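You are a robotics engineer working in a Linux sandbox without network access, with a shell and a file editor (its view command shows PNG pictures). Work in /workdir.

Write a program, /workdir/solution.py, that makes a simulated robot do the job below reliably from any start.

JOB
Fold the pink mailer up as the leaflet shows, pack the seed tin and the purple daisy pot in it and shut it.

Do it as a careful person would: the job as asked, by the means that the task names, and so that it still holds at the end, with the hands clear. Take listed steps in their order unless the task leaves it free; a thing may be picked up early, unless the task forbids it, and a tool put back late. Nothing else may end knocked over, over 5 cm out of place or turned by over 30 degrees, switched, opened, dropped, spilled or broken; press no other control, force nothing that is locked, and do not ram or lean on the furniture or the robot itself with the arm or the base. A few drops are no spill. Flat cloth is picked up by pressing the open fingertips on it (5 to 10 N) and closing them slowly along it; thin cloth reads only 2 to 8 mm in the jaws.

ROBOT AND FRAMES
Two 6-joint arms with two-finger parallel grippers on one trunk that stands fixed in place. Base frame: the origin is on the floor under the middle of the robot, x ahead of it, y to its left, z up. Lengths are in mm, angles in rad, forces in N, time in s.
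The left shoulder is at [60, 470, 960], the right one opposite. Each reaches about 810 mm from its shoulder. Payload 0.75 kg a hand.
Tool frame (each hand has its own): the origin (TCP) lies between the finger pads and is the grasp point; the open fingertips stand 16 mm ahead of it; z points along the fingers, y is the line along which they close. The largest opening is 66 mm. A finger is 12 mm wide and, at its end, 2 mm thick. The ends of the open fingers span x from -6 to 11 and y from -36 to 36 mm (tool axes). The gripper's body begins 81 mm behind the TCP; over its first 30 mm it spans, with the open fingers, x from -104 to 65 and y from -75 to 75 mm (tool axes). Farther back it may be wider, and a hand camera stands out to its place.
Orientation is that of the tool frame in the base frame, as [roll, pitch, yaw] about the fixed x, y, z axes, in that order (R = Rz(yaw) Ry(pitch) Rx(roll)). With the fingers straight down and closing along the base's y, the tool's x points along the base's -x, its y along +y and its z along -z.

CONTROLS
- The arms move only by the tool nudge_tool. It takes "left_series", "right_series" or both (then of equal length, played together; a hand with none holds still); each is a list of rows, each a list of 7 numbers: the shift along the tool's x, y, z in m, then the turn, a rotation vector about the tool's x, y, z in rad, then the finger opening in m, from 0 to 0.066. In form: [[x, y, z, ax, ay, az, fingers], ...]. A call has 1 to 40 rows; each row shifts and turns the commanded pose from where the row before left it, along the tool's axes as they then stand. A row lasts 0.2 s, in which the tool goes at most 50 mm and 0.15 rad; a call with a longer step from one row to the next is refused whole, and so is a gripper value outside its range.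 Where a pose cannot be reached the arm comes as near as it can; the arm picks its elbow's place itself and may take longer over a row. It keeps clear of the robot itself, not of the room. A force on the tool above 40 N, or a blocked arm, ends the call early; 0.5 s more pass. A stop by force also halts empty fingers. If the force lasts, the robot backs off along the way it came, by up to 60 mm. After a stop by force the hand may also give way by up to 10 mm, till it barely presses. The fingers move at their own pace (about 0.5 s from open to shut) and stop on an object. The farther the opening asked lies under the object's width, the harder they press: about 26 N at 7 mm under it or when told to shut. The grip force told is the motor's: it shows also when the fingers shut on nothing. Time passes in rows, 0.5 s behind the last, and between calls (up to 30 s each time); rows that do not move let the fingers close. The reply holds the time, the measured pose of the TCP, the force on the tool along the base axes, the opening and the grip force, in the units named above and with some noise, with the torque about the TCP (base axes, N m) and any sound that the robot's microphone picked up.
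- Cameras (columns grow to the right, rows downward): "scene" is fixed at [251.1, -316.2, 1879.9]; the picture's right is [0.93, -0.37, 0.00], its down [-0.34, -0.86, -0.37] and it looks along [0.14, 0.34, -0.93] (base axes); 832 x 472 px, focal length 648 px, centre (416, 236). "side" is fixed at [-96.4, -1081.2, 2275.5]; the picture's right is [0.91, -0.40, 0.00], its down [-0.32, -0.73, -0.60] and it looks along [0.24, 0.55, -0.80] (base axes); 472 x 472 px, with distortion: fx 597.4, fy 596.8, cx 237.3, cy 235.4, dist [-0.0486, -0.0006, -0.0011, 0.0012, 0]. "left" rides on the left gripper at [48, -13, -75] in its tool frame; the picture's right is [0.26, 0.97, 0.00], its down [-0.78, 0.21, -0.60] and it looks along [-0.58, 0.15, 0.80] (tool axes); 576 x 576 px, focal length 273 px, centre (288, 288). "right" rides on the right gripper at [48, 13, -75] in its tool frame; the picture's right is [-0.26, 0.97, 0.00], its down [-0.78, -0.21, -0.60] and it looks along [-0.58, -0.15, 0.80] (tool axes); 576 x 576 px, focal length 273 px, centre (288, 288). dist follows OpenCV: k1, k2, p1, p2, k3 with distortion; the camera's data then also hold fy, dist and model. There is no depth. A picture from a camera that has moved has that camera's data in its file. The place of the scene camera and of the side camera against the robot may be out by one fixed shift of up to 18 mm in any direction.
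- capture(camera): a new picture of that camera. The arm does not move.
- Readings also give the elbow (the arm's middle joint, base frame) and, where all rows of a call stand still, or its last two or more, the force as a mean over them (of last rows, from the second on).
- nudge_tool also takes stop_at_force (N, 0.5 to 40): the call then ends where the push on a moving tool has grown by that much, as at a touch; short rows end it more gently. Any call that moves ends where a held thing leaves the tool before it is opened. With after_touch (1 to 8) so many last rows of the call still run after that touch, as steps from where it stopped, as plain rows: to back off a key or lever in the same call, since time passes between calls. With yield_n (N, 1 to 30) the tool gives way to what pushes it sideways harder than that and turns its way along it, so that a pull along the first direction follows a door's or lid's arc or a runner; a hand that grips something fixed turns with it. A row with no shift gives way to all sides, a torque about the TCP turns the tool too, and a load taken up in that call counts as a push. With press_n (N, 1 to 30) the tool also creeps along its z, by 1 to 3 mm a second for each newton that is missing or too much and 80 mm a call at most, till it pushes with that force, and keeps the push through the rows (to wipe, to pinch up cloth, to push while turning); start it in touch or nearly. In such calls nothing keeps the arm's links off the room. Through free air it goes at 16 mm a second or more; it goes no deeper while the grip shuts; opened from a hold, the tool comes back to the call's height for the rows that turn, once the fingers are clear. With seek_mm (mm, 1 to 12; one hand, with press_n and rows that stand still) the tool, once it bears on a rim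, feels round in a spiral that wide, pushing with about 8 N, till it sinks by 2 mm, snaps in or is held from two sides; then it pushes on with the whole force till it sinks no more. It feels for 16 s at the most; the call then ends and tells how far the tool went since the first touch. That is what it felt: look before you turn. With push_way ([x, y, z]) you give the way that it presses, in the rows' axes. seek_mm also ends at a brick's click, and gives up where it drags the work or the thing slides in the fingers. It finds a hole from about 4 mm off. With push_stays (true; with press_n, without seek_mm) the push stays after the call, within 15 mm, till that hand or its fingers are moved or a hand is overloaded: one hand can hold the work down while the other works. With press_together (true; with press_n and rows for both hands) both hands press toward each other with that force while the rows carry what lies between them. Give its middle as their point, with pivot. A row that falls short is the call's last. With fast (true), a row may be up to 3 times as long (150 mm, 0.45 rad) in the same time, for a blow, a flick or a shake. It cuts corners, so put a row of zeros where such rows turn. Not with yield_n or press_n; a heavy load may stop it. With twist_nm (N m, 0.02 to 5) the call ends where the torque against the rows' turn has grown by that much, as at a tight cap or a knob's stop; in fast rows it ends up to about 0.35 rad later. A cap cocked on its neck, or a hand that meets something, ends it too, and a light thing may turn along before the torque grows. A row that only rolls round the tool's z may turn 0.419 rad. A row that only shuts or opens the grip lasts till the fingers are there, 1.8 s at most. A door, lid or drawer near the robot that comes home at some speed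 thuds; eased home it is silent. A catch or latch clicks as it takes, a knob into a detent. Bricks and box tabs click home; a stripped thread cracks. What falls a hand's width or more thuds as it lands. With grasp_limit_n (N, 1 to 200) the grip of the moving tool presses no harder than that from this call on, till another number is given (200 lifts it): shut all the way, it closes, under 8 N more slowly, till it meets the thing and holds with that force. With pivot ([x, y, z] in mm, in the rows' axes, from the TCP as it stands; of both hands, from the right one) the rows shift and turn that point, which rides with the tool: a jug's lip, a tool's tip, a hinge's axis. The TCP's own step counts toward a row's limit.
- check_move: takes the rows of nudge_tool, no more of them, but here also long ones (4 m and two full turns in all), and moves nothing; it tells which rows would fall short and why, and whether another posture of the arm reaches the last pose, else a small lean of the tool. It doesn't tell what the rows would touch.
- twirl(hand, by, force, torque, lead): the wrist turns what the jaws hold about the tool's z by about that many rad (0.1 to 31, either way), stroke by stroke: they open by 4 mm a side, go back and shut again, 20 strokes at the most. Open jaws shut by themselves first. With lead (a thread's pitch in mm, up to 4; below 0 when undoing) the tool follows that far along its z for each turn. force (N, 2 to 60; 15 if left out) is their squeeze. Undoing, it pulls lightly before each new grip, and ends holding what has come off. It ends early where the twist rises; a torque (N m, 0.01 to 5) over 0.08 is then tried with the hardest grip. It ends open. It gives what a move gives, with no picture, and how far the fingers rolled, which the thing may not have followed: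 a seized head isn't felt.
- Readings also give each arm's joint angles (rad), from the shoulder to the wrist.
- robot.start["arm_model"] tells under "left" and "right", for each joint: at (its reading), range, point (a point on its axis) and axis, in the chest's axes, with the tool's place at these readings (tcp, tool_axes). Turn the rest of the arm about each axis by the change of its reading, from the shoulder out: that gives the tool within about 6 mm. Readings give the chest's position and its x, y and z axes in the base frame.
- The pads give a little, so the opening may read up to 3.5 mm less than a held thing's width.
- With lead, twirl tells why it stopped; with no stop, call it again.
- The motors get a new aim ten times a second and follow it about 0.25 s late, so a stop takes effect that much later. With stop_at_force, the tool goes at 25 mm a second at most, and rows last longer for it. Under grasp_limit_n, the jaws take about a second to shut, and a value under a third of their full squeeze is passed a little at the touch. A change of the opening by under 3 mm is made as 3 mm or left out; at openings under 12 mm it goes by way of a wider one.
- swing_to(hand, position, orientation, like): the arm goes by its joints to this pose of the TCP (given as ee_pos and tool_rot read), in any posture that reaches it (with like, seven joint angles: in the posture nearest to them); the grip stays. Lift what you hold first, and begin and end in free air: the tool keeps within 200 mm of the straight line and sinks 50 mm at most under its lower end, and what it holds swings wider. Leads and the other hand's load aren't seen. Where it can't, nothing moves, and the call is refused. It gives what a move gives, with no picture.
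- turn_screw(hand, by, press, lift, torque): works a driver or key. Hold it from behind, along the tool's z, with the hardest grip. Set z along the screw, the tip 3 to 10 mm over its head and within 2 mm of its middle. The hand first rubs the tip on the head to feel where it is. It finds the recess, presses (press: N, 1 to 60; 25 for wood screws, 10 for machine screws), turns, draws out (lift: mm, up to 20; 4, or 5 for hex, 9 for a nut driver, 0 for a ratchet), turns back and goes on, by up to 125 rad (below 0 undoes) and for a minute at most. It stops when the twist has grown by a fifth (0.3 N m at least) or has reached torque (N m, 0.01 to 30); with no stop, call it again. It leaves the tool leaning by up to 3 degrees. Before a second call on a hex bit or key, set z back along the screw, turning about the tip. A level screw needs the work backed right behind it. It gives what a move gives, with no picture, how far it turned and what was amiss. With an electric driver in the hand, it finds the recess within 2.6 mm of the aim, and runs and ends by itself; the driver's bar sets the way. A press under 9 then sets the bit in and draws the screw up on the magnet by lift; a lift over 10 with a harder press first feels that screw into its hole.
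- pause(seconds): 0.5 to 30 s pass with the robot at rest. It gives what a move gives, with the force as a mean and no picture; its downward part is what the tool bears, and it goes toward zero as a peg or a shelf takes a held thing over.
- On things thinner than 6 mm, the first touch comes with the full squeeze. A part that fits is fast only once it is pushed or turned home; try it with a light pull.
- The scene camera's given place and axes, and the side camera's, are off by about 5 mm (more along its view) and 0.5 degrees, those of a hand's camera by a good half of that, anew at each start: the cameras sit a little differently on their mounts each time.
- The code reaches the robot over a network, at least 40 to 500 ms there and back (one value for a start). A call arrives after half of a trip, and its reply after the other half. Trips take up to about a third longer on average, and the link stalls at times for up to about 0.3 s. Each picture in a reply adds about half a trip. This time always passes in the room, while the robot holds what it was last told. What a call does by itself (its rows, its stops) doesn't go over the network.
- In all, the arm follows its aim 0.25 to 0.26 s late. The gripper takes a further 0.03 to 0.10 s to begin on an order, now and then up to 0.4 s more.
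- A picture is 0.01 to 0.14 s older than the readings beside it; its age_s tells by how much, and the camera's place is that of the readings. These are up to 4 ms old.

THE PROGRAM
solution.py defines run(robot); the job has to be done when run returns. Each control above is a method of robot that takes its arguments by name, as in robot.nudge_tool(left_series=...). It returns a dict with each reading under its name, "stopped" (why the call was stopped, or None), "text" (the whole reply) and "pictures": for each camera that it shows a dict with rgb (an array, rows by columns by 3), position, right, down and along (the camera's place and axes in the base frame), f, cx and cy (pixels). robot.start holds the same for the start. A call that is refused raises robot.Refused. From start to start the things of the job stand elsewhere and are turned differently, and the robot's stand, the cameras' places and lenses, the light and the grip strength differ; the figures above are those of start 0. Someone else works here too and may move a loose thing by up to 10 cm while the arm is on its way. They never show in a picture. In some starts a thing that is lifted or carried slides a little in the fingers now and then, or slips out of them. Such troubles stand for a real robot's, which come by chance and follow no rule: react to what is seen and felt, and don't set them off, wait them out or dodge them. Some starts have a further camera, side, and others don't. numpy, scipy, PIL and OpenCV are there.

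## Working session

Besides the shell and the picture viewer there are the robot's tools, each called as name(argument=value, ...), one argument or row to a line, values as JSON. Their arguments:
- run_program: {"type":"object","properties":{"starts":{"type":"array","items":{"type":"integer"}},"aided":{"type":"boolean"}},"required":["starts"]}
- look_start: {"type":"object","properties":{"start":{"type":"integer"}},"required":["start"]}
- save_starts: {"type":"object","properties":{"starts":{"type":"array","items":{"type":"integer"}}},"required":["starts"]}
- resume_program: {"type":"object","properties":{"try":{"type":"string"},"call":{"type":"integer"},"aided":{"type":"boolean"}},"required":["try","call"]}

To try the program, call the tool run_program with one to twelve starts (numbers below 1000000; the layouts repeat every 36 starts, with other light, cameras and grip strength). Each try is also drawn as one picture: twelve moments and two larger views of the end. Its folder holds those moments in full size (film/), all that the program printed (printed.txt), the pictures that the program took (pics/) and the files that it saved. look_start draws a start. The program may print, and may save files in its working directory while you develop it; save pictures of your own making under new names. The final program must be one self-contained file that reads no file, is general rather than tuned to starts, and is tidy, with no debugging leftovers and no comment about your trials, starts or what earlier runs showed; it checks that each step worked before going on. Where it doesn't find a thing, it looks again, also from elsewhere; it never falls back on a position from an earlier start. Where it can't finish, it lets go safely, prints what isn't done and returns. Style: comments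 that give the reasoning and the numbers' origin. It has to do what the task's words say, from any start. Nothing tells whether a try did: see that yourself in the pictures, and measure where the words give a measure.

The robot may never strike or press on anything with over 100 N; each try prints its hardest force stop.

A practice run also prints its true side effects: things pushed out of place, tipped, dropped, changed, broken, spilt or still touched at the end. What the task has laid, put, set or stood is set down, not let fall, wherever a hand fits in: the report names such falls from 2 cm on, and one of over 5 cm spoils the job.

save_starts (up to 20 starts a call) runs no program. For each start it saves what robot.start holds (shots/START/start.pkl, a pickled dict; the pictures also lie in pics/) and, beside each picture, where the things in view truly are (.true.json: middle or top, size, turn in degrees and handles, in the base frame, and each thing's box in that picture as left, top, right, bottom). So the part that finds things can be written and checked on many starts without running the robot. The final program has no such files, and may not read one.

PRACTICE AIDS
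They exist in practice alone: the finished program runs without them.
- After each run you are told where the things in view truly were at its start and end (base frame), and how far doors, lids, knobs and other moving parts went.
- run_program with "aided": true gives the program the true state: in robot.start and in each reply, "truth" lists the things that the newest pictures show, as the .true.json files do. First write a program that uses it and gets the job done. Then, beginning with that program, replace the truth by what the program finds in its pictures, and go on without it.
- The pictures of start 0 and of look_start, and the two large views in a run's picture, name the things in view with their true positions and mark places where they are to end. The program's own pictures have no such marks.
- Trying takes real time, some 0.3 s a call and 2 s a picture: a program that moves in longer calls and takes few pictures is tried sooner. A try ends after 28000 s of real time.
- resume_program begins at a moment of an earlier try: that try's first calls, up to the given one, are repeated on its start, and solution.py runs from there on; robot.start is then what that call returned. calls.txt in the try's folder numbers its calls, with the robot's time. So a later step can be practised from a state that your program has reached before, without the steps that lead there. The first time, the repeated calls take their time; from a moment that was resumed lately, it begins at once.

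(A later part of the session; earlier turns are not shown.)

```bash
cd /workdir; cat src/3_arm.py
```

```text
# ---------------------------------------------------------------- moving the arms

# Points of the hand in tool axes. The fingertips end 16 mm ahead of the TCP and
# their middle is 2.5 mm off its x.
TIP = vec(2.5, 0, 15.5)
HEEL = vec(6.5, 0, 16)          # the edge of the fingertips that meets the card when the hand leans
ON_CARD = 4.2                   # its height over the table when it does
OPEN = 66.0
# Joint stiffness in N m/rad, from how far the command must lead to give a push.
STIFFNESS = vec(68, 330, 290, 30, 70, 20)
# The hand as balls (x, y, z, radius) in tool axes: fingers, rail, body and both cameras.
OPEN_HAND = np.array([(2, y * s, z, r) for s in (-1, 1)
                      for y, z, r in ((34, 10, 7), (40, -12, 15), (44, -45, 26), (56, -82, 26))]
                     + [(0, 0, -110, 48), (0, 0, -180, 48), (42, 0, -82, 26), (-62, 0, -108, 32), (-103, 0, -108, 32)], float)
HAND_BALLS = np.vstack([OPEN_HAND, (2, 0, 10, 7), (2, 0, -15, 18), (0, 0, -50, 30)])     # the fingers may also be shut
PLATFORM = (175.0, 840.0)       # the robot's own platform lies behind this x and below this z
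LEAFLET = 590.0                 # the leaflet stands beyond this x and leans away


def arm_balls(hand, q):
    """Hand and forearm as balls in the base frame."""
    p, R, points, _ = chain(hand, q)
    return np.vstack([np.c_[HAND_BALLS[:, :3] @ R.T + p, HAND_BALLS[:, 3]],
                      np.c_[np.linspace(points[3], points[2], 6), np.full(6, 45)]])


class Trouble(Exception):
    """A step did not go as it should."""


class FellShort(Trouble):
    """An arm did not get to a pose, though nothing was in its way."""


def pad_tip(y, width=OPEN):
    """The inner edge of the fingertip on the tool's +y (1) or -y (-1) side."""
    return TIP + vec(0, y * width / 2, 0)


class Goal:
    """Where a point of the hand is to be. What is left out stays as it was."""

    def __init__(self, point=None, axes=None, tip=None, width=None, push=None):
        self.point, self.axes, self.tip, self.width, self.push = point, axes, tip, width, push


def joint_lag(hand, q):
    """Middle and half width (rad) of the band by which each joint trails its command:
    gravity droops the shoulder and elbow, and friction grows with their load."""
    p, R, points, axes = chain(hand, q)
    weights = (((points[1] + points[2]) / 2, 7.8, 1), ((points[2] + points[3]) / 2, 6.9, 2),
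               (points[3] + 90 * R[:, 2], 9.8, 5))
    load = np.zeros(6)
    for place, newtons, last in weights:
        arms = place - points[:last + 1]
        load[:last + 1] += newtons / 1000 * (arms[:, 0] * axes[:last + 1, 1] - arms[:, 1] * axes[:last + 1, 0])
    middle = -load * vec(0, 2.7, 2.0, 9, 9, 0)
    half = vec(2.4, 2.0, 2.0, 3.5, 4.0, 3.0) + abs(load) * vec(0, 1.7, 1.7, 0, 0, 0)
    return middle / 1000, half / 1000


class Arm:
    """One arm: what it reads, what it was told, and where it is meant to be."""

    def __init__(self, hand, reading):
        self.hand = hand
        self.offset = np.zeros(6)       # true joint angles less their readings
        self.seat = seat_of(hand, np.zeros(5))
        self.trim = np.zeros((2, 6))    # lag beyond the model, going down and going up
        self.tip = TIP
        self.sure = False               # whether the commanded pose is known exactly
        self.read(reading)
        self.width = float(np.clip(self.opening, 0, OPEN))
        self.start_from(self.measured)

    def read(self, reading):
        h = self.hand
        p = np.array(reading[h + '_ee_pos'], float)
        R = Rotation.from_euler('xyz', reading[h + '_tool_rot']).as_matrix()
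        q = np.delete(np.array(reading[h + '_joint angles'], float), 2)
        for _ in range(2):              # the pose reading is steadier than the joint readings
            at, axes_now, points, axes = chain(h, q)
            J = np.hstack([np.cross(axes, at - points) / 200, axes])
            q = q + np.linalg.solve(J @ J.T + 1e-3 * np.eye(6), J @ np.r_[(p - at) / 200, turn_of(R @ axes_now.T)])
        self.measured, self.q = (p, R), q
        self.opening = reading[h + '_width']
        self.force = np.array(reading[h + '_contact_force'], float)

    def start_from(self, commanded):
        self.commanded = commanded
        self.q_told = nearest_posture(self.hand, *commanded, self.q)
        self.aim = self.q + self.offset
        self.way = np.zeros(6)
        self.push = np.zeros(3)

    def recalibrate(self, offset, seat):
        self.aim, self.offset, self.seat = self.aim + offset - self.offset, offset, seat

    def pose(self):
        return seated(self.hand, self.q + self.offset, self.seat)

    def command_for(self, q, width, push):
        """The pose to command so that the true joints come to q, pushing with this force."""
        self.way = np.clip(self.way + (q - self.aim) / 0.0007, -1, 1)
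        middle, half = joint_lag(self.hand, q)
        p, R, points, axes = chain(self.hand, q)
        torque = np.cross(axes, p + R @ self.tip - points) @ push / 1000
        up = (self.way + 1) / 2
        self.q_told = (q - self.offset + middle + half * self.way + torque / STIFFNESS
                       + up * self.trim[1] + (1 - up) * self.trim[0])
        if not in_range(self.q_told):
            raise Trouble(f'the {self.hand} arm cannot take that pose')
        self.aim, self.width, self.push = q, width, push
        return (*forward(self.hand, self.q_told), width)

    def learn(self, q_before):
        """After a move through free air, a joint that moved shows its real lag."""
        middle, half = joint_lag(self.hand, self.q)
        for j in range(6):
            if abs(self.way[j]) == 1 and (self.q[j] - q_before[j]) * self.way[j] > 0.001:
                side = int(self.way[j] > 0)
                extra = self.q_told[j] - self.q[j] - middle[j] - half[j] * self.way[j]
                self.trim[side, j] += 0.6 * (np.clip(extra, -0.012, 0.012) - self.trim[side, j])


class Arms:
    """Moves both hands in the mailer's frame: origin under the middle of its floor,
    u toward the lid, v to the left, z up from the table."""

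    def __init__(self, robot):
        self.robot = robot
        self.arm = {h: Arm(h, robot.start) for h in SIDE}
        self.axes, self.origin = np.eye(3), vec(0, 0, TABLE)
        self.clicks = 0
        self.obstacles = lambda: np.zeros((0, 4))

    def take(self, reply):
        for arm in self.arm.values():
            arm.read(reply)
        self.clicks += reply['text'].count('click')
        return reply

    def reframe(self, origin, axes):
        self.origin, self.axes = origin, axes

    def to_base(self, p, R):
        return self.origin + self.axes @ p, self.axes @ R

    def from_base(self, p, R):
        return self.axes.T @ (p - self.origin), self.axes.T @ R

    def to_arm(self, hand, p, R):
        (Q, t), (p, R) = self.arm[hand].seat, self.to_base(p, R)
        return Q.T @ (p - t), Q.T @ R

    def pose(self, hand):
        return self.from_base(*self.arm[hand].pose())

    def aim(self, hand):
        return self.from_base(*seated(hand, self.arm[hand].aim, self.arm[hand].seat))

    def tip(self, hand):
        p, R = self.pose(hand)
        return p + R @ self.arm[hand].tip

    def aimed_tip(self, hand):
        p, R = self.aim(hand)
        return p + R @ self.arm[hand].tip

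    def miss(self, hand):
        """How far the working point of the hand is from where it is meant to be."""
        return self.tip(hand) - self.aimed_tip(hand)

    def exerted(self, hand):
        """The force on the work: what was asked, and what the joints add by trailing their aim."""
        arm = self.arm[hand]
        p, R, points, axes = chain(hand, arm.aim)
        rates = np.cross(axes, p + R @ arm.tip - points) @ self.axes
        return self.axes.T @ arm.push - np.linalg.solve(rates.T @ (rates / STIFFNESS[:, None]) / 1000, self.miss(hand))

    def gap(self, tip, axes, things=None):
        """How far an open hand would be from all obstacles with its fingertips at this pose."""
        p, R = self.to_base(tip - axes @ TIP, axes)
        things, X = self.obstacles() if things is None else things, OPEN_HAND[:, :3] @ R.T + p
        gaps = np.c_[cdist(X, things[:, :3]) - things[:, 3], np.maximum(X[:, 0] - PLATFORM[0], X[:, 2] - PLATFORM[1])]
        return (gaps - OPEN_HAND[:, 3:]).min()

    def gap_along(self, goals, things):
        """The least gap on the straight way through these goals."""
        gaps, axes = [], goals[0].axes
        for a, b in zip(goals, goals[1:]):
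            before, axes = axes, axes if b.axes is None else b.axes
            for t in np.linspace(0, 1, int(np.linalg.norm(vec(*b.point) - a.point) / 30) + 2):
                point = (1 - t) * vec(*a.point) + t * vec(*b.point)
                gaps.append(self.gap(point, before @ turn(t * turn_of(before.T @ axes)), things))
        return min(gaps)

    def clearance(self, hand):
        p, R = self.pose(hand)
        return min(self.gap(p + R @ TIP, R), (p + R @ TIP)[2] - 20)

    def resync(self, hand):
        """Rows are steps from the commanded pose, which a stop resets to a pose that is only
        roughly known. Commanding the present pose outright makes it known again."""
        arm = self.arm[hand]
        if not arm.sure:
            p, R = arm.commanded
            try:
                self.take(self.robot.swing_to(hand=hand, position=p.tolist(), like=np.insert(arm.q, 2, 0).tolist(),
                                              orientation=Rotation.from_matrix(R).as_euler('xyz').tolist()))
                arm.sure = True
            except self.robot.Refused:
                pass

    def stations(self, hand, goals):
        """TCP, axes, opening and push at the start and at each goal."""
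        arm = self.arm[hand]
        out = [(*self.aim(hand), arm.width, self.axes.T @ arm.push)]
        for g in goals:
            p, R, width, push = out[-1]
            point = p + R @ (arm.tip if g.tip is None else g.tip) if g.point is None else vec(*g.point)
            arm.tip = arm.tip if g.tip is None else g.tip
            R = R if g.axes is None else g.axes
            out.append((point - R @ arm.tip, R, width if g.width is None else g.width,
                        push if g.push is None else vec(*g.push)))
        return out

    def move(self, goals, step=25.0, free=False, rest=0, **options):
        """Straight lines through the goals of one or both hands, `step` mm a row."""
        goals = {h: g if isinstance(g, list) else [g] for h, g in goals.items()}
        count = max(map(len, goals.values()))
        ways = {h: self.stations(h, g + [Goal()] * (count - len(g))) for h, g in goals.items()}
        tracks = {h: [] for h in ways}
        for i in range(count):
            n = 1
            for way in ways.values():
                (p0, R0, _, f0), (p1, R1, _, f1) = way[i:i + 2]
                n = max(n, np.linalg.norm(p1 - p0) / step, np.linalg.norm(turn_of(R0.T @ R1)) / 0.1,
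                        np.linalg.norm(f1 - f0) / 5)
            n = int(np.ceil(n - 1e-6))
            for h, way in ways.items():
                (p0, R0, w0, f0), (p1, R1, w1, f1) = way[i:i + 2]
                for t in np.arange(1, n + 1) / n:
                    near = tracks[h][-1][0] if tracks[h] else self.arm[h].aim
                    q = nearest_posture(h, *self.to_arm(h, p0 + t * (p1 - p0), R0 @ turn(t * turn_of(R0.T @ R1))), near)
                    if q is None or not in_range(q - self.arm[h].offset, 0.015):
                        raise Trouble(f'the {h} arm cannot reach that pose')
                    tracks[h].append((q, w0 + t * (w1 - w0), self.axes @ (f0 + t * (f1 - f0))))
        return self.play(tracks, free, rest, **options)

    def posture_for(self, hand, goals):
        """Of the wrist's two postures for the first goal, the one from which all the goals
        are reached clear of the end stops; if both are, the nearer one."""
        arm, tip = self.arm[hand], self.arm[hand].tip
        poses = [self.to_arm(hand, p, R) for p, R, _, _ in self.stations(hand, goals)[1:]]
        arm.tip = tip
        options = []
        for first in postures(hand, *poses[0]):
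            q, room = first, 0.25
            for pose in poses:
                q = nearest_posture(hand, *pose, q)
                if q is None:
                    raise Trouble(f'that is too far for the {hand} arm')
                room = min(room, (q - arm.offset - JOINT_RANGE[:, 0]).min(), (JOINT_RANGE[:, 1] - q + arm.offset).min())
            if room > 0.03:
                options.append((abs(first - arm.aim).sum() - 40 * room, first))
        if not options:
            raise Trouble(f'the {hand} arm would run into its end stops')
        return min(options, key=lambda o: o[0])[1]

    def route(self, hand, end):
        """A clear way to these joint angles. The wrist goes in straight lines while its own
        joints turn evenly, which passes their straight posture without a whirl. Where the
        direct way is blocked, the wrist first draws back and comes in from a like place."""
        arm, s = self.arm[hand], SIDE[hand]
        other, things = arm_balls(OTHER[hand], self.arm[OTHER[hand]].aim), self.obstacles()

        def gaps(q):
            balls = arm_balls(hand, q)
            X, radius = balls[:, :3], balls[:, 3]
            return vec((X[:, 2] - TABLE - radius).min(),
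                       (np.maximum(X[:, 0] - PLATFORM[0], X[:, 2] - PLATFORM[1]) - radius).min(),
                       (LEAFLET + 0.2 * (X[:, 2] - TABLE) - X[:, 0] - radius).min(),
                       *[(cdist(X, o[:, :3]) - o[:, 3] - radius[:, None]).min() for o in (other, things)])

        wanted = np.minimum(vec(20, 10, 10, 25, 20), np.minimum(gaps(arm.aim), gaps(end)) - 2)

        def leg(a, b):
            count = int(max(np.linalg.norm(b[:3] - a[:3]) / 25, abs(b[3:] - a[3:]).max() / 0.13)) + 1
            track = []
            for k in range(1, count + 1):
                at = a + (b - a) * k / count
                q = reach_to(hand, at[:3])
                if q is None or not in_range(np.r_[q, at[3:]] - arm.offset, 0.02) or (gaps(np.r_[q, at[3:]]) < wanted).any():
                    return None
                track.append(np.r_[q, at[3:]])
            return track

        first, last = (np.r_[chain(hand, q)[2][3], q[3:]] for q in (arm.aim, end))
        detours = [vec(x, s * y, z, 0, 0, 0) for x, y, z in (
            (0, 0, 0), (0, 0, 60), (0, 70, 30), (-60, 0, 60), (0, 0, 130), (-40, 90, 100), (-110, 30, 120),
            (0, 170, 60), (-40, 30, 220), (-90, 200, 180))]
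        outs = [(first + d, leg(first, first + d)) for d in detours]
        ins = [(last + d, leg(last + d, last)) for d in detours]
        pairs = [(a, b) for a in outs for b in ins if a[1] and b[1]]
        pairs.sort(key=lambda p: len(p[0][1]) + len(p[1][1]) + np.linalg.norm((p[0][0] - p[1][0])[:3]) / 25)
        for (a, out), (b, back) in pairs:
            across = leg(a, b)
            if across:
                return out + across + back
        raise Trouble(f'no clear way for the {hand} arm')

    def travel(self, hand, goal, then=()):
        """Through free air to a goal, arriving in a posture that suits the goals after it."""
        for last in (False, True):
            track = self.route(hand, self.posture_for(hand, [goal, *then]))
            width = self.stations(hand, [goal])[1][2]
            try:
                return self.play({hand: [(q, width, np.zeros(3)) for q in track]}, True)
            except FellShort:
                if last:
                    raise
                self.resync(hand)

    def play(self, tracks, free=False, rest=0, **options):
        """Sends the tracks as rows. A call also ends where a panel slips from between the jaws,
        or at a jolt on a hand that only holds still. Both are harmless: the arms then go on."""
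        before = {h: self.arm[h].q for h in tracks}
        todo = [{h: self.arm[h].command_for(*s) for h, s in zip(tracks, stations)} for stations in zip(*tracks.values())]
        todo += todo[-1:] * rest
        harmless, stops = ['left the tool', *[f'({h} hand)' for h in SIDE if h not in tracks]], 0
        while todo:
            series, done = self.rows_for(todo)
            reply = self.take(self.robot.nudge_tool(**series, **options))
            if not reply['stopped'] and 'approached as far' not in reply['text']:
                todo = todo[done[-1] + 1:]
            elif any(words in (reply['stopped'] or '') for words in harmless) and stops < 6:
                stops += 1 if 'left the tool' in reply['stopped'] else 3
                row = re.search(r'row (\d+)', reply['stopped'])
                held = {h: (*arm.commanded, arm.width) for h, arm in self.arm.items()}
                todo = [{**held, **stage} for stage in todo[done[int(row[1]) - 1 if row else -1]:]]
                for h, arm in self.arm.items():
                    arm.commanded, arm.sure = todo[0][h][:2], False
                    self.resync(h)
                    if not arm.sure:
                        arm.commanded = arm.measured
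            else:
                for h in SIDE if reply['stopped'] else tracks:
                    self.arm[h].start_from(self.arm[h].measured)
                    self.arm[h].sure = False
                raise Trouble(reply['stopped']) if reply['stopped'] else FellShort('an arm fell short of its pose')
        for h in tracks:
            arm = self.arm[h]
            if abs(arm.aim[3] - arm.offset[3] - arm.q[3]) > 0.6:
                # Passing its straight posture, the wrist has come out the other way round.
                arm.aim = nearest_posture(h, *forward(h, arm.aim), arm.q + arm.offset)
            elif free and np.linalg.norm(self.miss(h)) > 10:
                # No lag is this large: the robot has changed the commanded pose, or the hand has met something.
                arm.sure = False
                self.resync(h)
                if np.linalg.norm(self.miss(h)) > 12:
                    arm.trim[:] = 0
                    raise Trouble(f'something holds up the {h} hand')
            elif free and arm.sure:
                arm.learn(before[h])
        return reply

    def rows_for(self, stages):
        """The rows of one call, and the stage that each belongs to. A call has at most 40
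        rows, and none may shift the tool by over 50 mm or turn it by over 0.15 rad."""
        series, done = {h + '_series': [] for h in stages[0]}, []
        for i, stage in enumerate(stages):
            steps = {}
            for h, (p, R, width) in stage.items():
                p0, R0 = self.arm[h].commanded
                steps[h] = (R0.T @ (p - p0) / 1000, turn_of(R0.T @ R), float(width) / 1000)
            n = int(max(max(np.linalg.norm(d) / 0.048, np.linalg.norm(a) / 0.145) for d, a, _ in steps.values())) + 1
            if len(done) + n > 40:
                break
            done += [i] * n
            for h, (d, a, width) in steps.items():
                series[h + '_series'] += [[*(d @ turn(a * k / n) / n).tolist(), *(a / n).tolist(), width] for k in range(n)]
                self.arm[h].commanded = stage[h][:2]
        return series, done

    def settle(self, *hands, within=0.8):
        """Takes out what is left of the lag; only for hands in free air."""
        for _ in range(3):
            off = [h for h in hands if np.linalg.norm(self.miss(h)) > within]
            if not off:
                break
            for h in off:
                arm = self.arm[h]
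                error = arm.aim - arm.q - arm.offset
                arm.way = np.where(abs(error) > 0.0008, np.sign(error), arm.way)
            self.move({h: Goal() for h in off}, free=True)
```

```bash
cd /workdir; sed -n 1,260p src/4_see.py
```

```text
# ---------------------------------------------------------------- seeing

NAMES = list(PANELS)
CREASES = NAMES[1:]
TABLE_COLOUR = vec(118, 140, 163)
CAMERA_ON_HAND = vec(48, -13, -75)
RIM_STEP = 4.0
# The angles at which each kind of crease can come to rest, and how a side wall's three
# creases do so together: flat, lifted, sprung open after its fold, and latched.
SWING = {'front': (0, 103), 'back': (0, 103), 'lid': (-24, 97), 'tuck': (-6, 115), 'outer': (0, 91),
         'ear': (-36, 121), 'wing': (-12, 115)}
SIDE_WALL_SHAPES = ((0, 0, 0), (27, 10, 9), (46, 15, 10), (46, 45, 66), (90, 85, 94))


def rim_points():
    """Points along the rim of every panel, the outward direction there, and the panel."""
    rows = []
    for i, name in enumerate(NAMES):
        a = np.array(PANELS[name][3], float)
        b = np.roll(a, -1, 0)
        way = np.sign((a[:, 0] * b[:, 1] - a[:, 1] * b[:, 0]).sum())
        for p, q in zip(a, b):
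            count, d = max(1, int(np.linalg.norm(q - p) / RIM_STEP)), unit(q - p)
            rows += [(*(p + (q - p) * (k + 0.5) / count), 0, way * d[1], -way * d[0], 0, i) for k in range(count)]
    rows = np.array(rows)
    return rows[:, :3], rows[:, 3:6], rows[:, 6].astype(int)


def panel_map():
    """Which panel lies at each half millimetre of the flat blank."""
    labels = np.full((1280, 1280), -1, np.int16)
    for i, name in enumerate(NAMES):
        cv2.fillPoly(labels, [np.round(np.array(PANELS[name][3]) * 16 + 5116).astype(np.int32)], i, shift=3)
    return labels


def hangs_on(name, crease):
    return name == crease or (name is not None and hangs_on(PANELS[name][0], crease))


RIM, RIM_OUT, RIM_PANEL = rim_points()
CORNERS = np.array([(*corner, face * CARD / 2) for name in NAMES for face in (1, -1) for corner in PANELS[name][3]])
CORNER_PANEL = np.array([i for i, name in enumerate(NAMES) for _ in 2 * PANELS[name][3]])
PANEL_MAP = panel_map()
RIM_IS_CUT = PANEL_MAP[tuple((2 * (RIM + RIM_OUT)[:, 1::-1] + 640).astype(int).T)] < 0
HANGS_ON = np.array([[hangs_on(name, crease) for crease in CREASES] for name in NAMES])


class Shape:
    """The mailer in the base frame. Its state is x, y, heading and the creases' angles, in mm and degrees."""

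    def __init__(self, state):
        self.state = state
        self.origin, self.axes = vec(*state[:2], TABLE), yawed(np.radians(state[2]))
        poses = panel_poses(dict(zip(CREASES, state[3:])))
        self.turns = self.axes @ np.array([poses[name][0] for name in NAMES])
        self.shifts = np.array([poses[name][1] for name in NAMES]) @ self.axes.T + self.origin

    def place(self, points, panels):
        return np.einsum('nij,nj->ni', self.turns[panels], points) + self.shifts[panels]

    def hit(self, place, rays):
        """The panel that each ray from this place meets first, or -1."""
        start = np.einsum('pji,pj->pi', self.turns, place - self.shifts).astype(np.float32)[:, :, None]
        way = self.turns.transpose(0, 2, 1).astype(np.float32) @ rays.T.astype(np.float32)
        far = -start[:, 2] / (way[:, 2] + 1e-9)
        cell = np.clip(2 * (start[:, :2] + far[:, None] * way[:, :2]) + 640, 0, 1279).astype(np.int32)
        far[(far < 0) | (PANEL_MAP[cell[:, 1], cell[:, 0]] != np.arange(len(NAMES))[:, None])] = np.inf
        return np.where(far.min(0) < np.inf, far.argmin(0), -1)

    def rates(self, points, panels):
        """How points on these panels move with each number of the state."""
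        pivots = np.array([self.turns[i] @ vec(*PANELS[name][1], 0) + self.shifts[i] for i, name in enumerate(NAMES) if i])
        axes = np.array([self.turns[i] @ vec(*PANELS[name][2], 0) for i, name in enumerate(NAMES) if i])
        folds = np.cross(axes, points[:, None] - pivots) * HANGS_ON[panels][:, :, None]
        turns = np.concatenate([np.cross(UP, points - self.origin)[:, None], folds], 1)
        return np.concatenate([np.tile(np.eye(3)[:2], (len(points), 1, 1)), np.radians(turns)], 1)


def sample(image, pixels):
    pixels = pixels.astype(np.float32)
    return cv2.remap(image, pixels[..., 0], pixels[..., 1], cv2.INTER_LINEAR, borderValue=0)


class View:
    """A picture, with its camera's pose and how far that may be out (rad, mm)."""

    def __init__(self, picture, axes, place, slack):
        self.axes, self.place, self.slack = axes, place, slack
        self.f, self.centre = picture['f'], vec(picture['cx'], picture['cy']) - 0.5
        rgb = cv2.GaussianBlur(np.asarray(picture['rgb'], np.float32), (0, 0), 0.7)
        bluish = rgb[(rgb[..., 2] > rgb[..., 0] + 15) & (rgb[..., 1] > 70)]
        cast = (np.median(bluish, 0) / TABLE_COLOUR if len(bluish) > 2000 else np.ones(3)).astype(np.float32)
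        # The table tells the camera's tint. The test for card bears 3 % of it; the rest is taken out where nothing is clipped.
        tint = cast / cast[1]
        r, g, b = np.where(rgb > 250, rgb, np.minimum(rgb * tint.clip(0.97, 1.03) / tint, 255)).transpose(2, 0, 1)
        # The card's red exceeds its green by a quarter in full light and by nearly half in shade; glare bleaches it.
        least = np.minimum(r * np.interp(r, [30, 170, 230], [0.3, 0.14, 0.08]), 0.5 * (255 - g)) + 3
        self.card = ((r - g > least) & (g > 0.33 * r) & (r > 25) & (g - b < 0.25 * (r - g))).astype(np.float32)
        self.pink = (r + b) / 2 - g
        self.white = rgb.min(2) > 240       # overexposed, so of no known colour
        self.rgb = rgb / cast
        r, g, b = self.rgb.transpose(2, 0, 1)
        self.table = ((b - r > 0.07 * b + 2) & (g > r) & (g > 40)).astype(np.float32)
        # The room is brown and green. Grey may be a hand in front of the mailer, so it tells nothing.
        self.evidence = self.card - np.maximum(self.table, (g - b > 0.13 * g + 2) & (g > 30)) * (1 - self.card)
        self.shade = np.log(g + 15)

    def project(self, points):
        seen = (points - self.place) @ self.axes
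        return self.centre + self.f * seen[..., :2] / np.maximum(seen[..., 2:], 1)

    def rays(self, pixels):
        return np.c_[(pixels - self.centre) / self.f, np.ones(len(pixels))] @ self.axes.T

    def within(self, points, pixels):
        ahead = (points - self.place) @ self.axes[:, 2] > 30
        return ahead & (pixels > 3).all(-1) & (pixels < vec(*self.card.shape[::-1]) - 4).all(-1)

    def silhouette(self, shape):
        mask = np.zeros(self.card.shape, np.uint8)
        pixels = np.round(self.project(shape.place(CORNERS, CORNER_PANEL)) * 8).clip(-1e5, 1e5).astype(np.int32)
        for outline in np.split(pixels, np.flatnonzero(np.diff(CORNERS[:, 2])) + 1):
            cv2.fillPoly(mask, [outline], 1, shift=3)
        return mask

    def cover(self, shape):
        """The card that this shape would cover, less the background, in pixels."""
        mask = self.silhouette(shape)
        return cv2.mean(self.evidence, mask)[0] * cv2.countNonZero(mask)

    def misfit(self, shape):
        """The share of the shape that is seen as background, or as card that sticks out of it; and the share seen as card."""
        mask = self.silhouette(shape)
        core, around = cv2.erode(mask, np.ones((5, 5))) > 0, cv2.dilate(mask, np.ones((7, 7))) > 0
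        patches = cv2.connectedComponents(self.card.astype(np.uint8))[1]
        rays = self.rays(np.argwhere(np.isin(patches, patches[core & (self.card > 0)]) & ~around)[:, ::-1])
        # The leaflet's drawings are pink too.
        stray = ((self.place[2] - TABLE) * rays[:, 0] < (self.place[0] - LEAFLET) * rays[:, 2]).sum()
        # A hand in front of the mailer can mirror the blue table with a tenth of its area; twice that is let pass.
        wrong = (self.evidence[core] < 0).sum() + stray - 0.2 * (self.evidence[core] == 0).sum()
        return vec(wrong, self.card[core].sum()) / (core.sum() + 1)

    def edges(self, shape, rims=slice(None)):
        """The rims of the panels' faces that this camera should see: their points, panels, pixels, outward
        directions and lengths in the picture, and the panel seen beyond each (-1 for none)."""
        panels = RIM_PANEL[rims]
        points, turns = shape.place(RIM[rims], panels), shape.turns[panels]
        out, face = np.einsum('nij,nj->ni', turns, RIM_OUT[rims]), turns[:, :, 2]
        middle = self.project(points)
        along = self.project(points + np.cross(face, out)) - middle
        length = np.linalg.norm(along, axis=1, keepdims=True) + 1e-9
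        across = along[:, ::-1] * (1, -1) / length
        across *= np.sign(((self.project(points + out) - middle) * across).sum(1, keepdims=True))
        points = points + CARD / 2 * face * np.sign(((self.place - points) * face).sum(1, keepdims=True))
        pixels = self.project(points)
        # A crease that is turned toward the camera shows no sharp rim.
        sharp = RIM_IS_CUT[rims] | ((out * (self.place - points)).sum(1) < 40)
        shown = sharp & self.within(points, pixels) & (shape.hit(self.place, self.rays(middle - 1.2 * across)) == panels)
        beyond = shape.hit(self.place, self.rays(middle[shown] + 3 * across[shown]))
        return points[shown], panels[shown], pixels[shown], across[shown], length[shown, 0], beyond

    def outline(self, shape, rims):
        """How well those of these rims that lie in front of other card fall on steps in brightness, in pixels."""
        _, panels, pixels, across, length, beyond = self.edges(shape, rims)
        inner = (beyond >= 0) & (np.linalg.norm(shape.turns[panels, :, 2] - shape.turns[beyond, :, 2], axis=1) > 0.4)
        if not inner.any():
            return 0
        line = pixels[inner, None] + across[inner, None] * vec(-3, -1.5, 1.5, 4.5)[:, None]
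        shade, on_card = sample(self.shade, line), sample(self.card, line)[:, [0, 3]].min(1)
        return RIM_STEP * length[inner] @ (on_card * (np.minimum(abs(shade[:, 2] - shade[:, 1]) / 0.25, 1) - 0.3))

    def match(self, shape, reach):
        """Rim points that have a step from card to background within `reach` pixels, and where that is."""
        points, panels, pixels, across, _, beyond = self.edges(shape)
        if not len(points):
            return points, panels, pixels, across
        steps = np.arange(-reach - 3, reach + 4.6, 0.5)
        line = pixels[:, None] + across[:, None] * steps[:, None]
        pink, evidence, steps = sample(self.pink, line), sample(self.evidence, line), steps[6:-9]
        fall = (pink[:, 4:-11] - pink[:, 8:-7]) * (evidence[:, :-15] > 0.5) * (evidence[:, 15:] < -0.5)
        best, rows = np.argmax(fall / (1 + (steps / reach) ** 2), 1), np.arange(len(fall))
        near = np.clip(best[:, None] + np.arange(-3, 4), 0, len(steps) - 1)
        weight = np.maximum(fall[rows[:, None], near], 0) ** 2 + 1e-6
        found = pixels + across * ((weight * steps[near]).sum(1) / weight.sum(1))[:, None]
        good = (beyond < 0) & (fall[rows, best] > 4)
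        return points[good], panels[good], found[good], across[good]


def fit(views, state, spread, reaches):
    """Moves the mailer's state and the views' cameras till the rims lie on the pictures'
    edges. `spread` tells how far each number of the state may be out. Returns the new
    state and the number of rim points that then fit to within a pixel."""
    spread = np.concatenate([spread] + [np.repeat(view.slack, 3) for view in views])
    moved, size, state = np.zeros(len(spread)), len(state), state.copy()
    for reach in reaches:
        shape, rows, misses = Shape(state), [], []
        for i, view in enumerate(views):
            points, panels, found, across = view.match(shape, reach)
            seen = (points - view.place) @ view.axes
            slope = view.f / seen[:, 2:] * np.c_[across, -(across * seen[:, :2]).sum(1) / seen[:, 2]] @ view.axes.T
            row = np.zeros((len(points), len(spread)))
            row[:, :size] = np.einsum('nkj,nj->nk', shape.rates(points, panels), slope)
            row[:, size + 6 * i:size + 6 * i + 6] = np.c_[np.cross(slope, points - view.place), -slope]
            rows.append(row * spread)
            misses.append(((view.project(points) - found) * across).sum(1))
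        rows, misses, step = np.vstack(rows), np.concatenate(misses), np.zeros(len(spread))
        for scale in (reach / 2, reach / 4, reach / 6):
            weight = 1 / (1 + ((misses + rows @ step) / max(scale, 0.5)) ** 2) ** 2 / max(scale, 1)
            step = -np.linalg.solve(rows.T @ (rows * weight[:, None]) + np.eye(len(spread)), rows.T @ (weight * misses) + moved)
        moved += step
        change = step * spread
        state += change[:size]
        for view, own in zip(views, change[size:].reshape(-1, 6)):
            view.axes, view.place = turn(own[:3]) @ view.axes, view.place + own[3:]
    return state, int((abs(misses + rows @ step) < 1).sum())


def climb(score, state, indices, step):
    """Pattern search in these numbers of the state, with steps halved down to 2 mm, or a degree."""
    best = score(state)
    while step >= 2:
        guesses = [state + sign * step / (1 if i < 2 else 2.5) * np.eye(len(state))[i] for i in indices for sign in (1, -1)]
        scores = [score(guess) for guess in guesses]
        if max(scores) > best:
            best, state = max(scores), guesses[np.argmax(scores)]
        else:
            step /= 2
    return state


def measure(views, expected, unsure, moved, locked):
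    """The state that best explains the views. The mailer's place and the unsure creases are
    searched for by the area that they cover; then all is fitted to the edges."""
    def cover(state):
        shape = Shape(state)
        return sum(view.cover(shape) for view in views)

    def score(state, i):
        shape, rims = Shape(state), HANGS_ON[RIM_PANEL, i - 3]
        # Of two states that look alike, the expected one wins.
        return sum(view.cover(shape) + 4 * view.outline(shape, rims) for view in views) - 1.5 * abs(state - expected)[3:].sum()

    def with_values(indices, values):
        guess = state.copy()
        guess[indices] = values
        return guess

    state = expected.copy()
    indices = [3 + i for i, name in enumerate(CREASES) if name in unsure and name not in locked and name.split()[-1] in SWING]
    if moved > 40:
        shifts = np.mgrid[-120:121:30, -120:121:30, -30:31:15].reshape(3, -1).T
        state = max((with_values([0, 1, 2], expected[:3] + shift) for shift in shifts), key=cover)
    for sweep in range(3 if moved > 40 else 2 if indices else 1):
        state = climb(cover, state, (0, 1, 2), 4 if sweep or moved < 10 else 16)
        for i in indices:
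            name, guesses = CREASES[i - 3], [state]
            if name.endswith('outer'):
```

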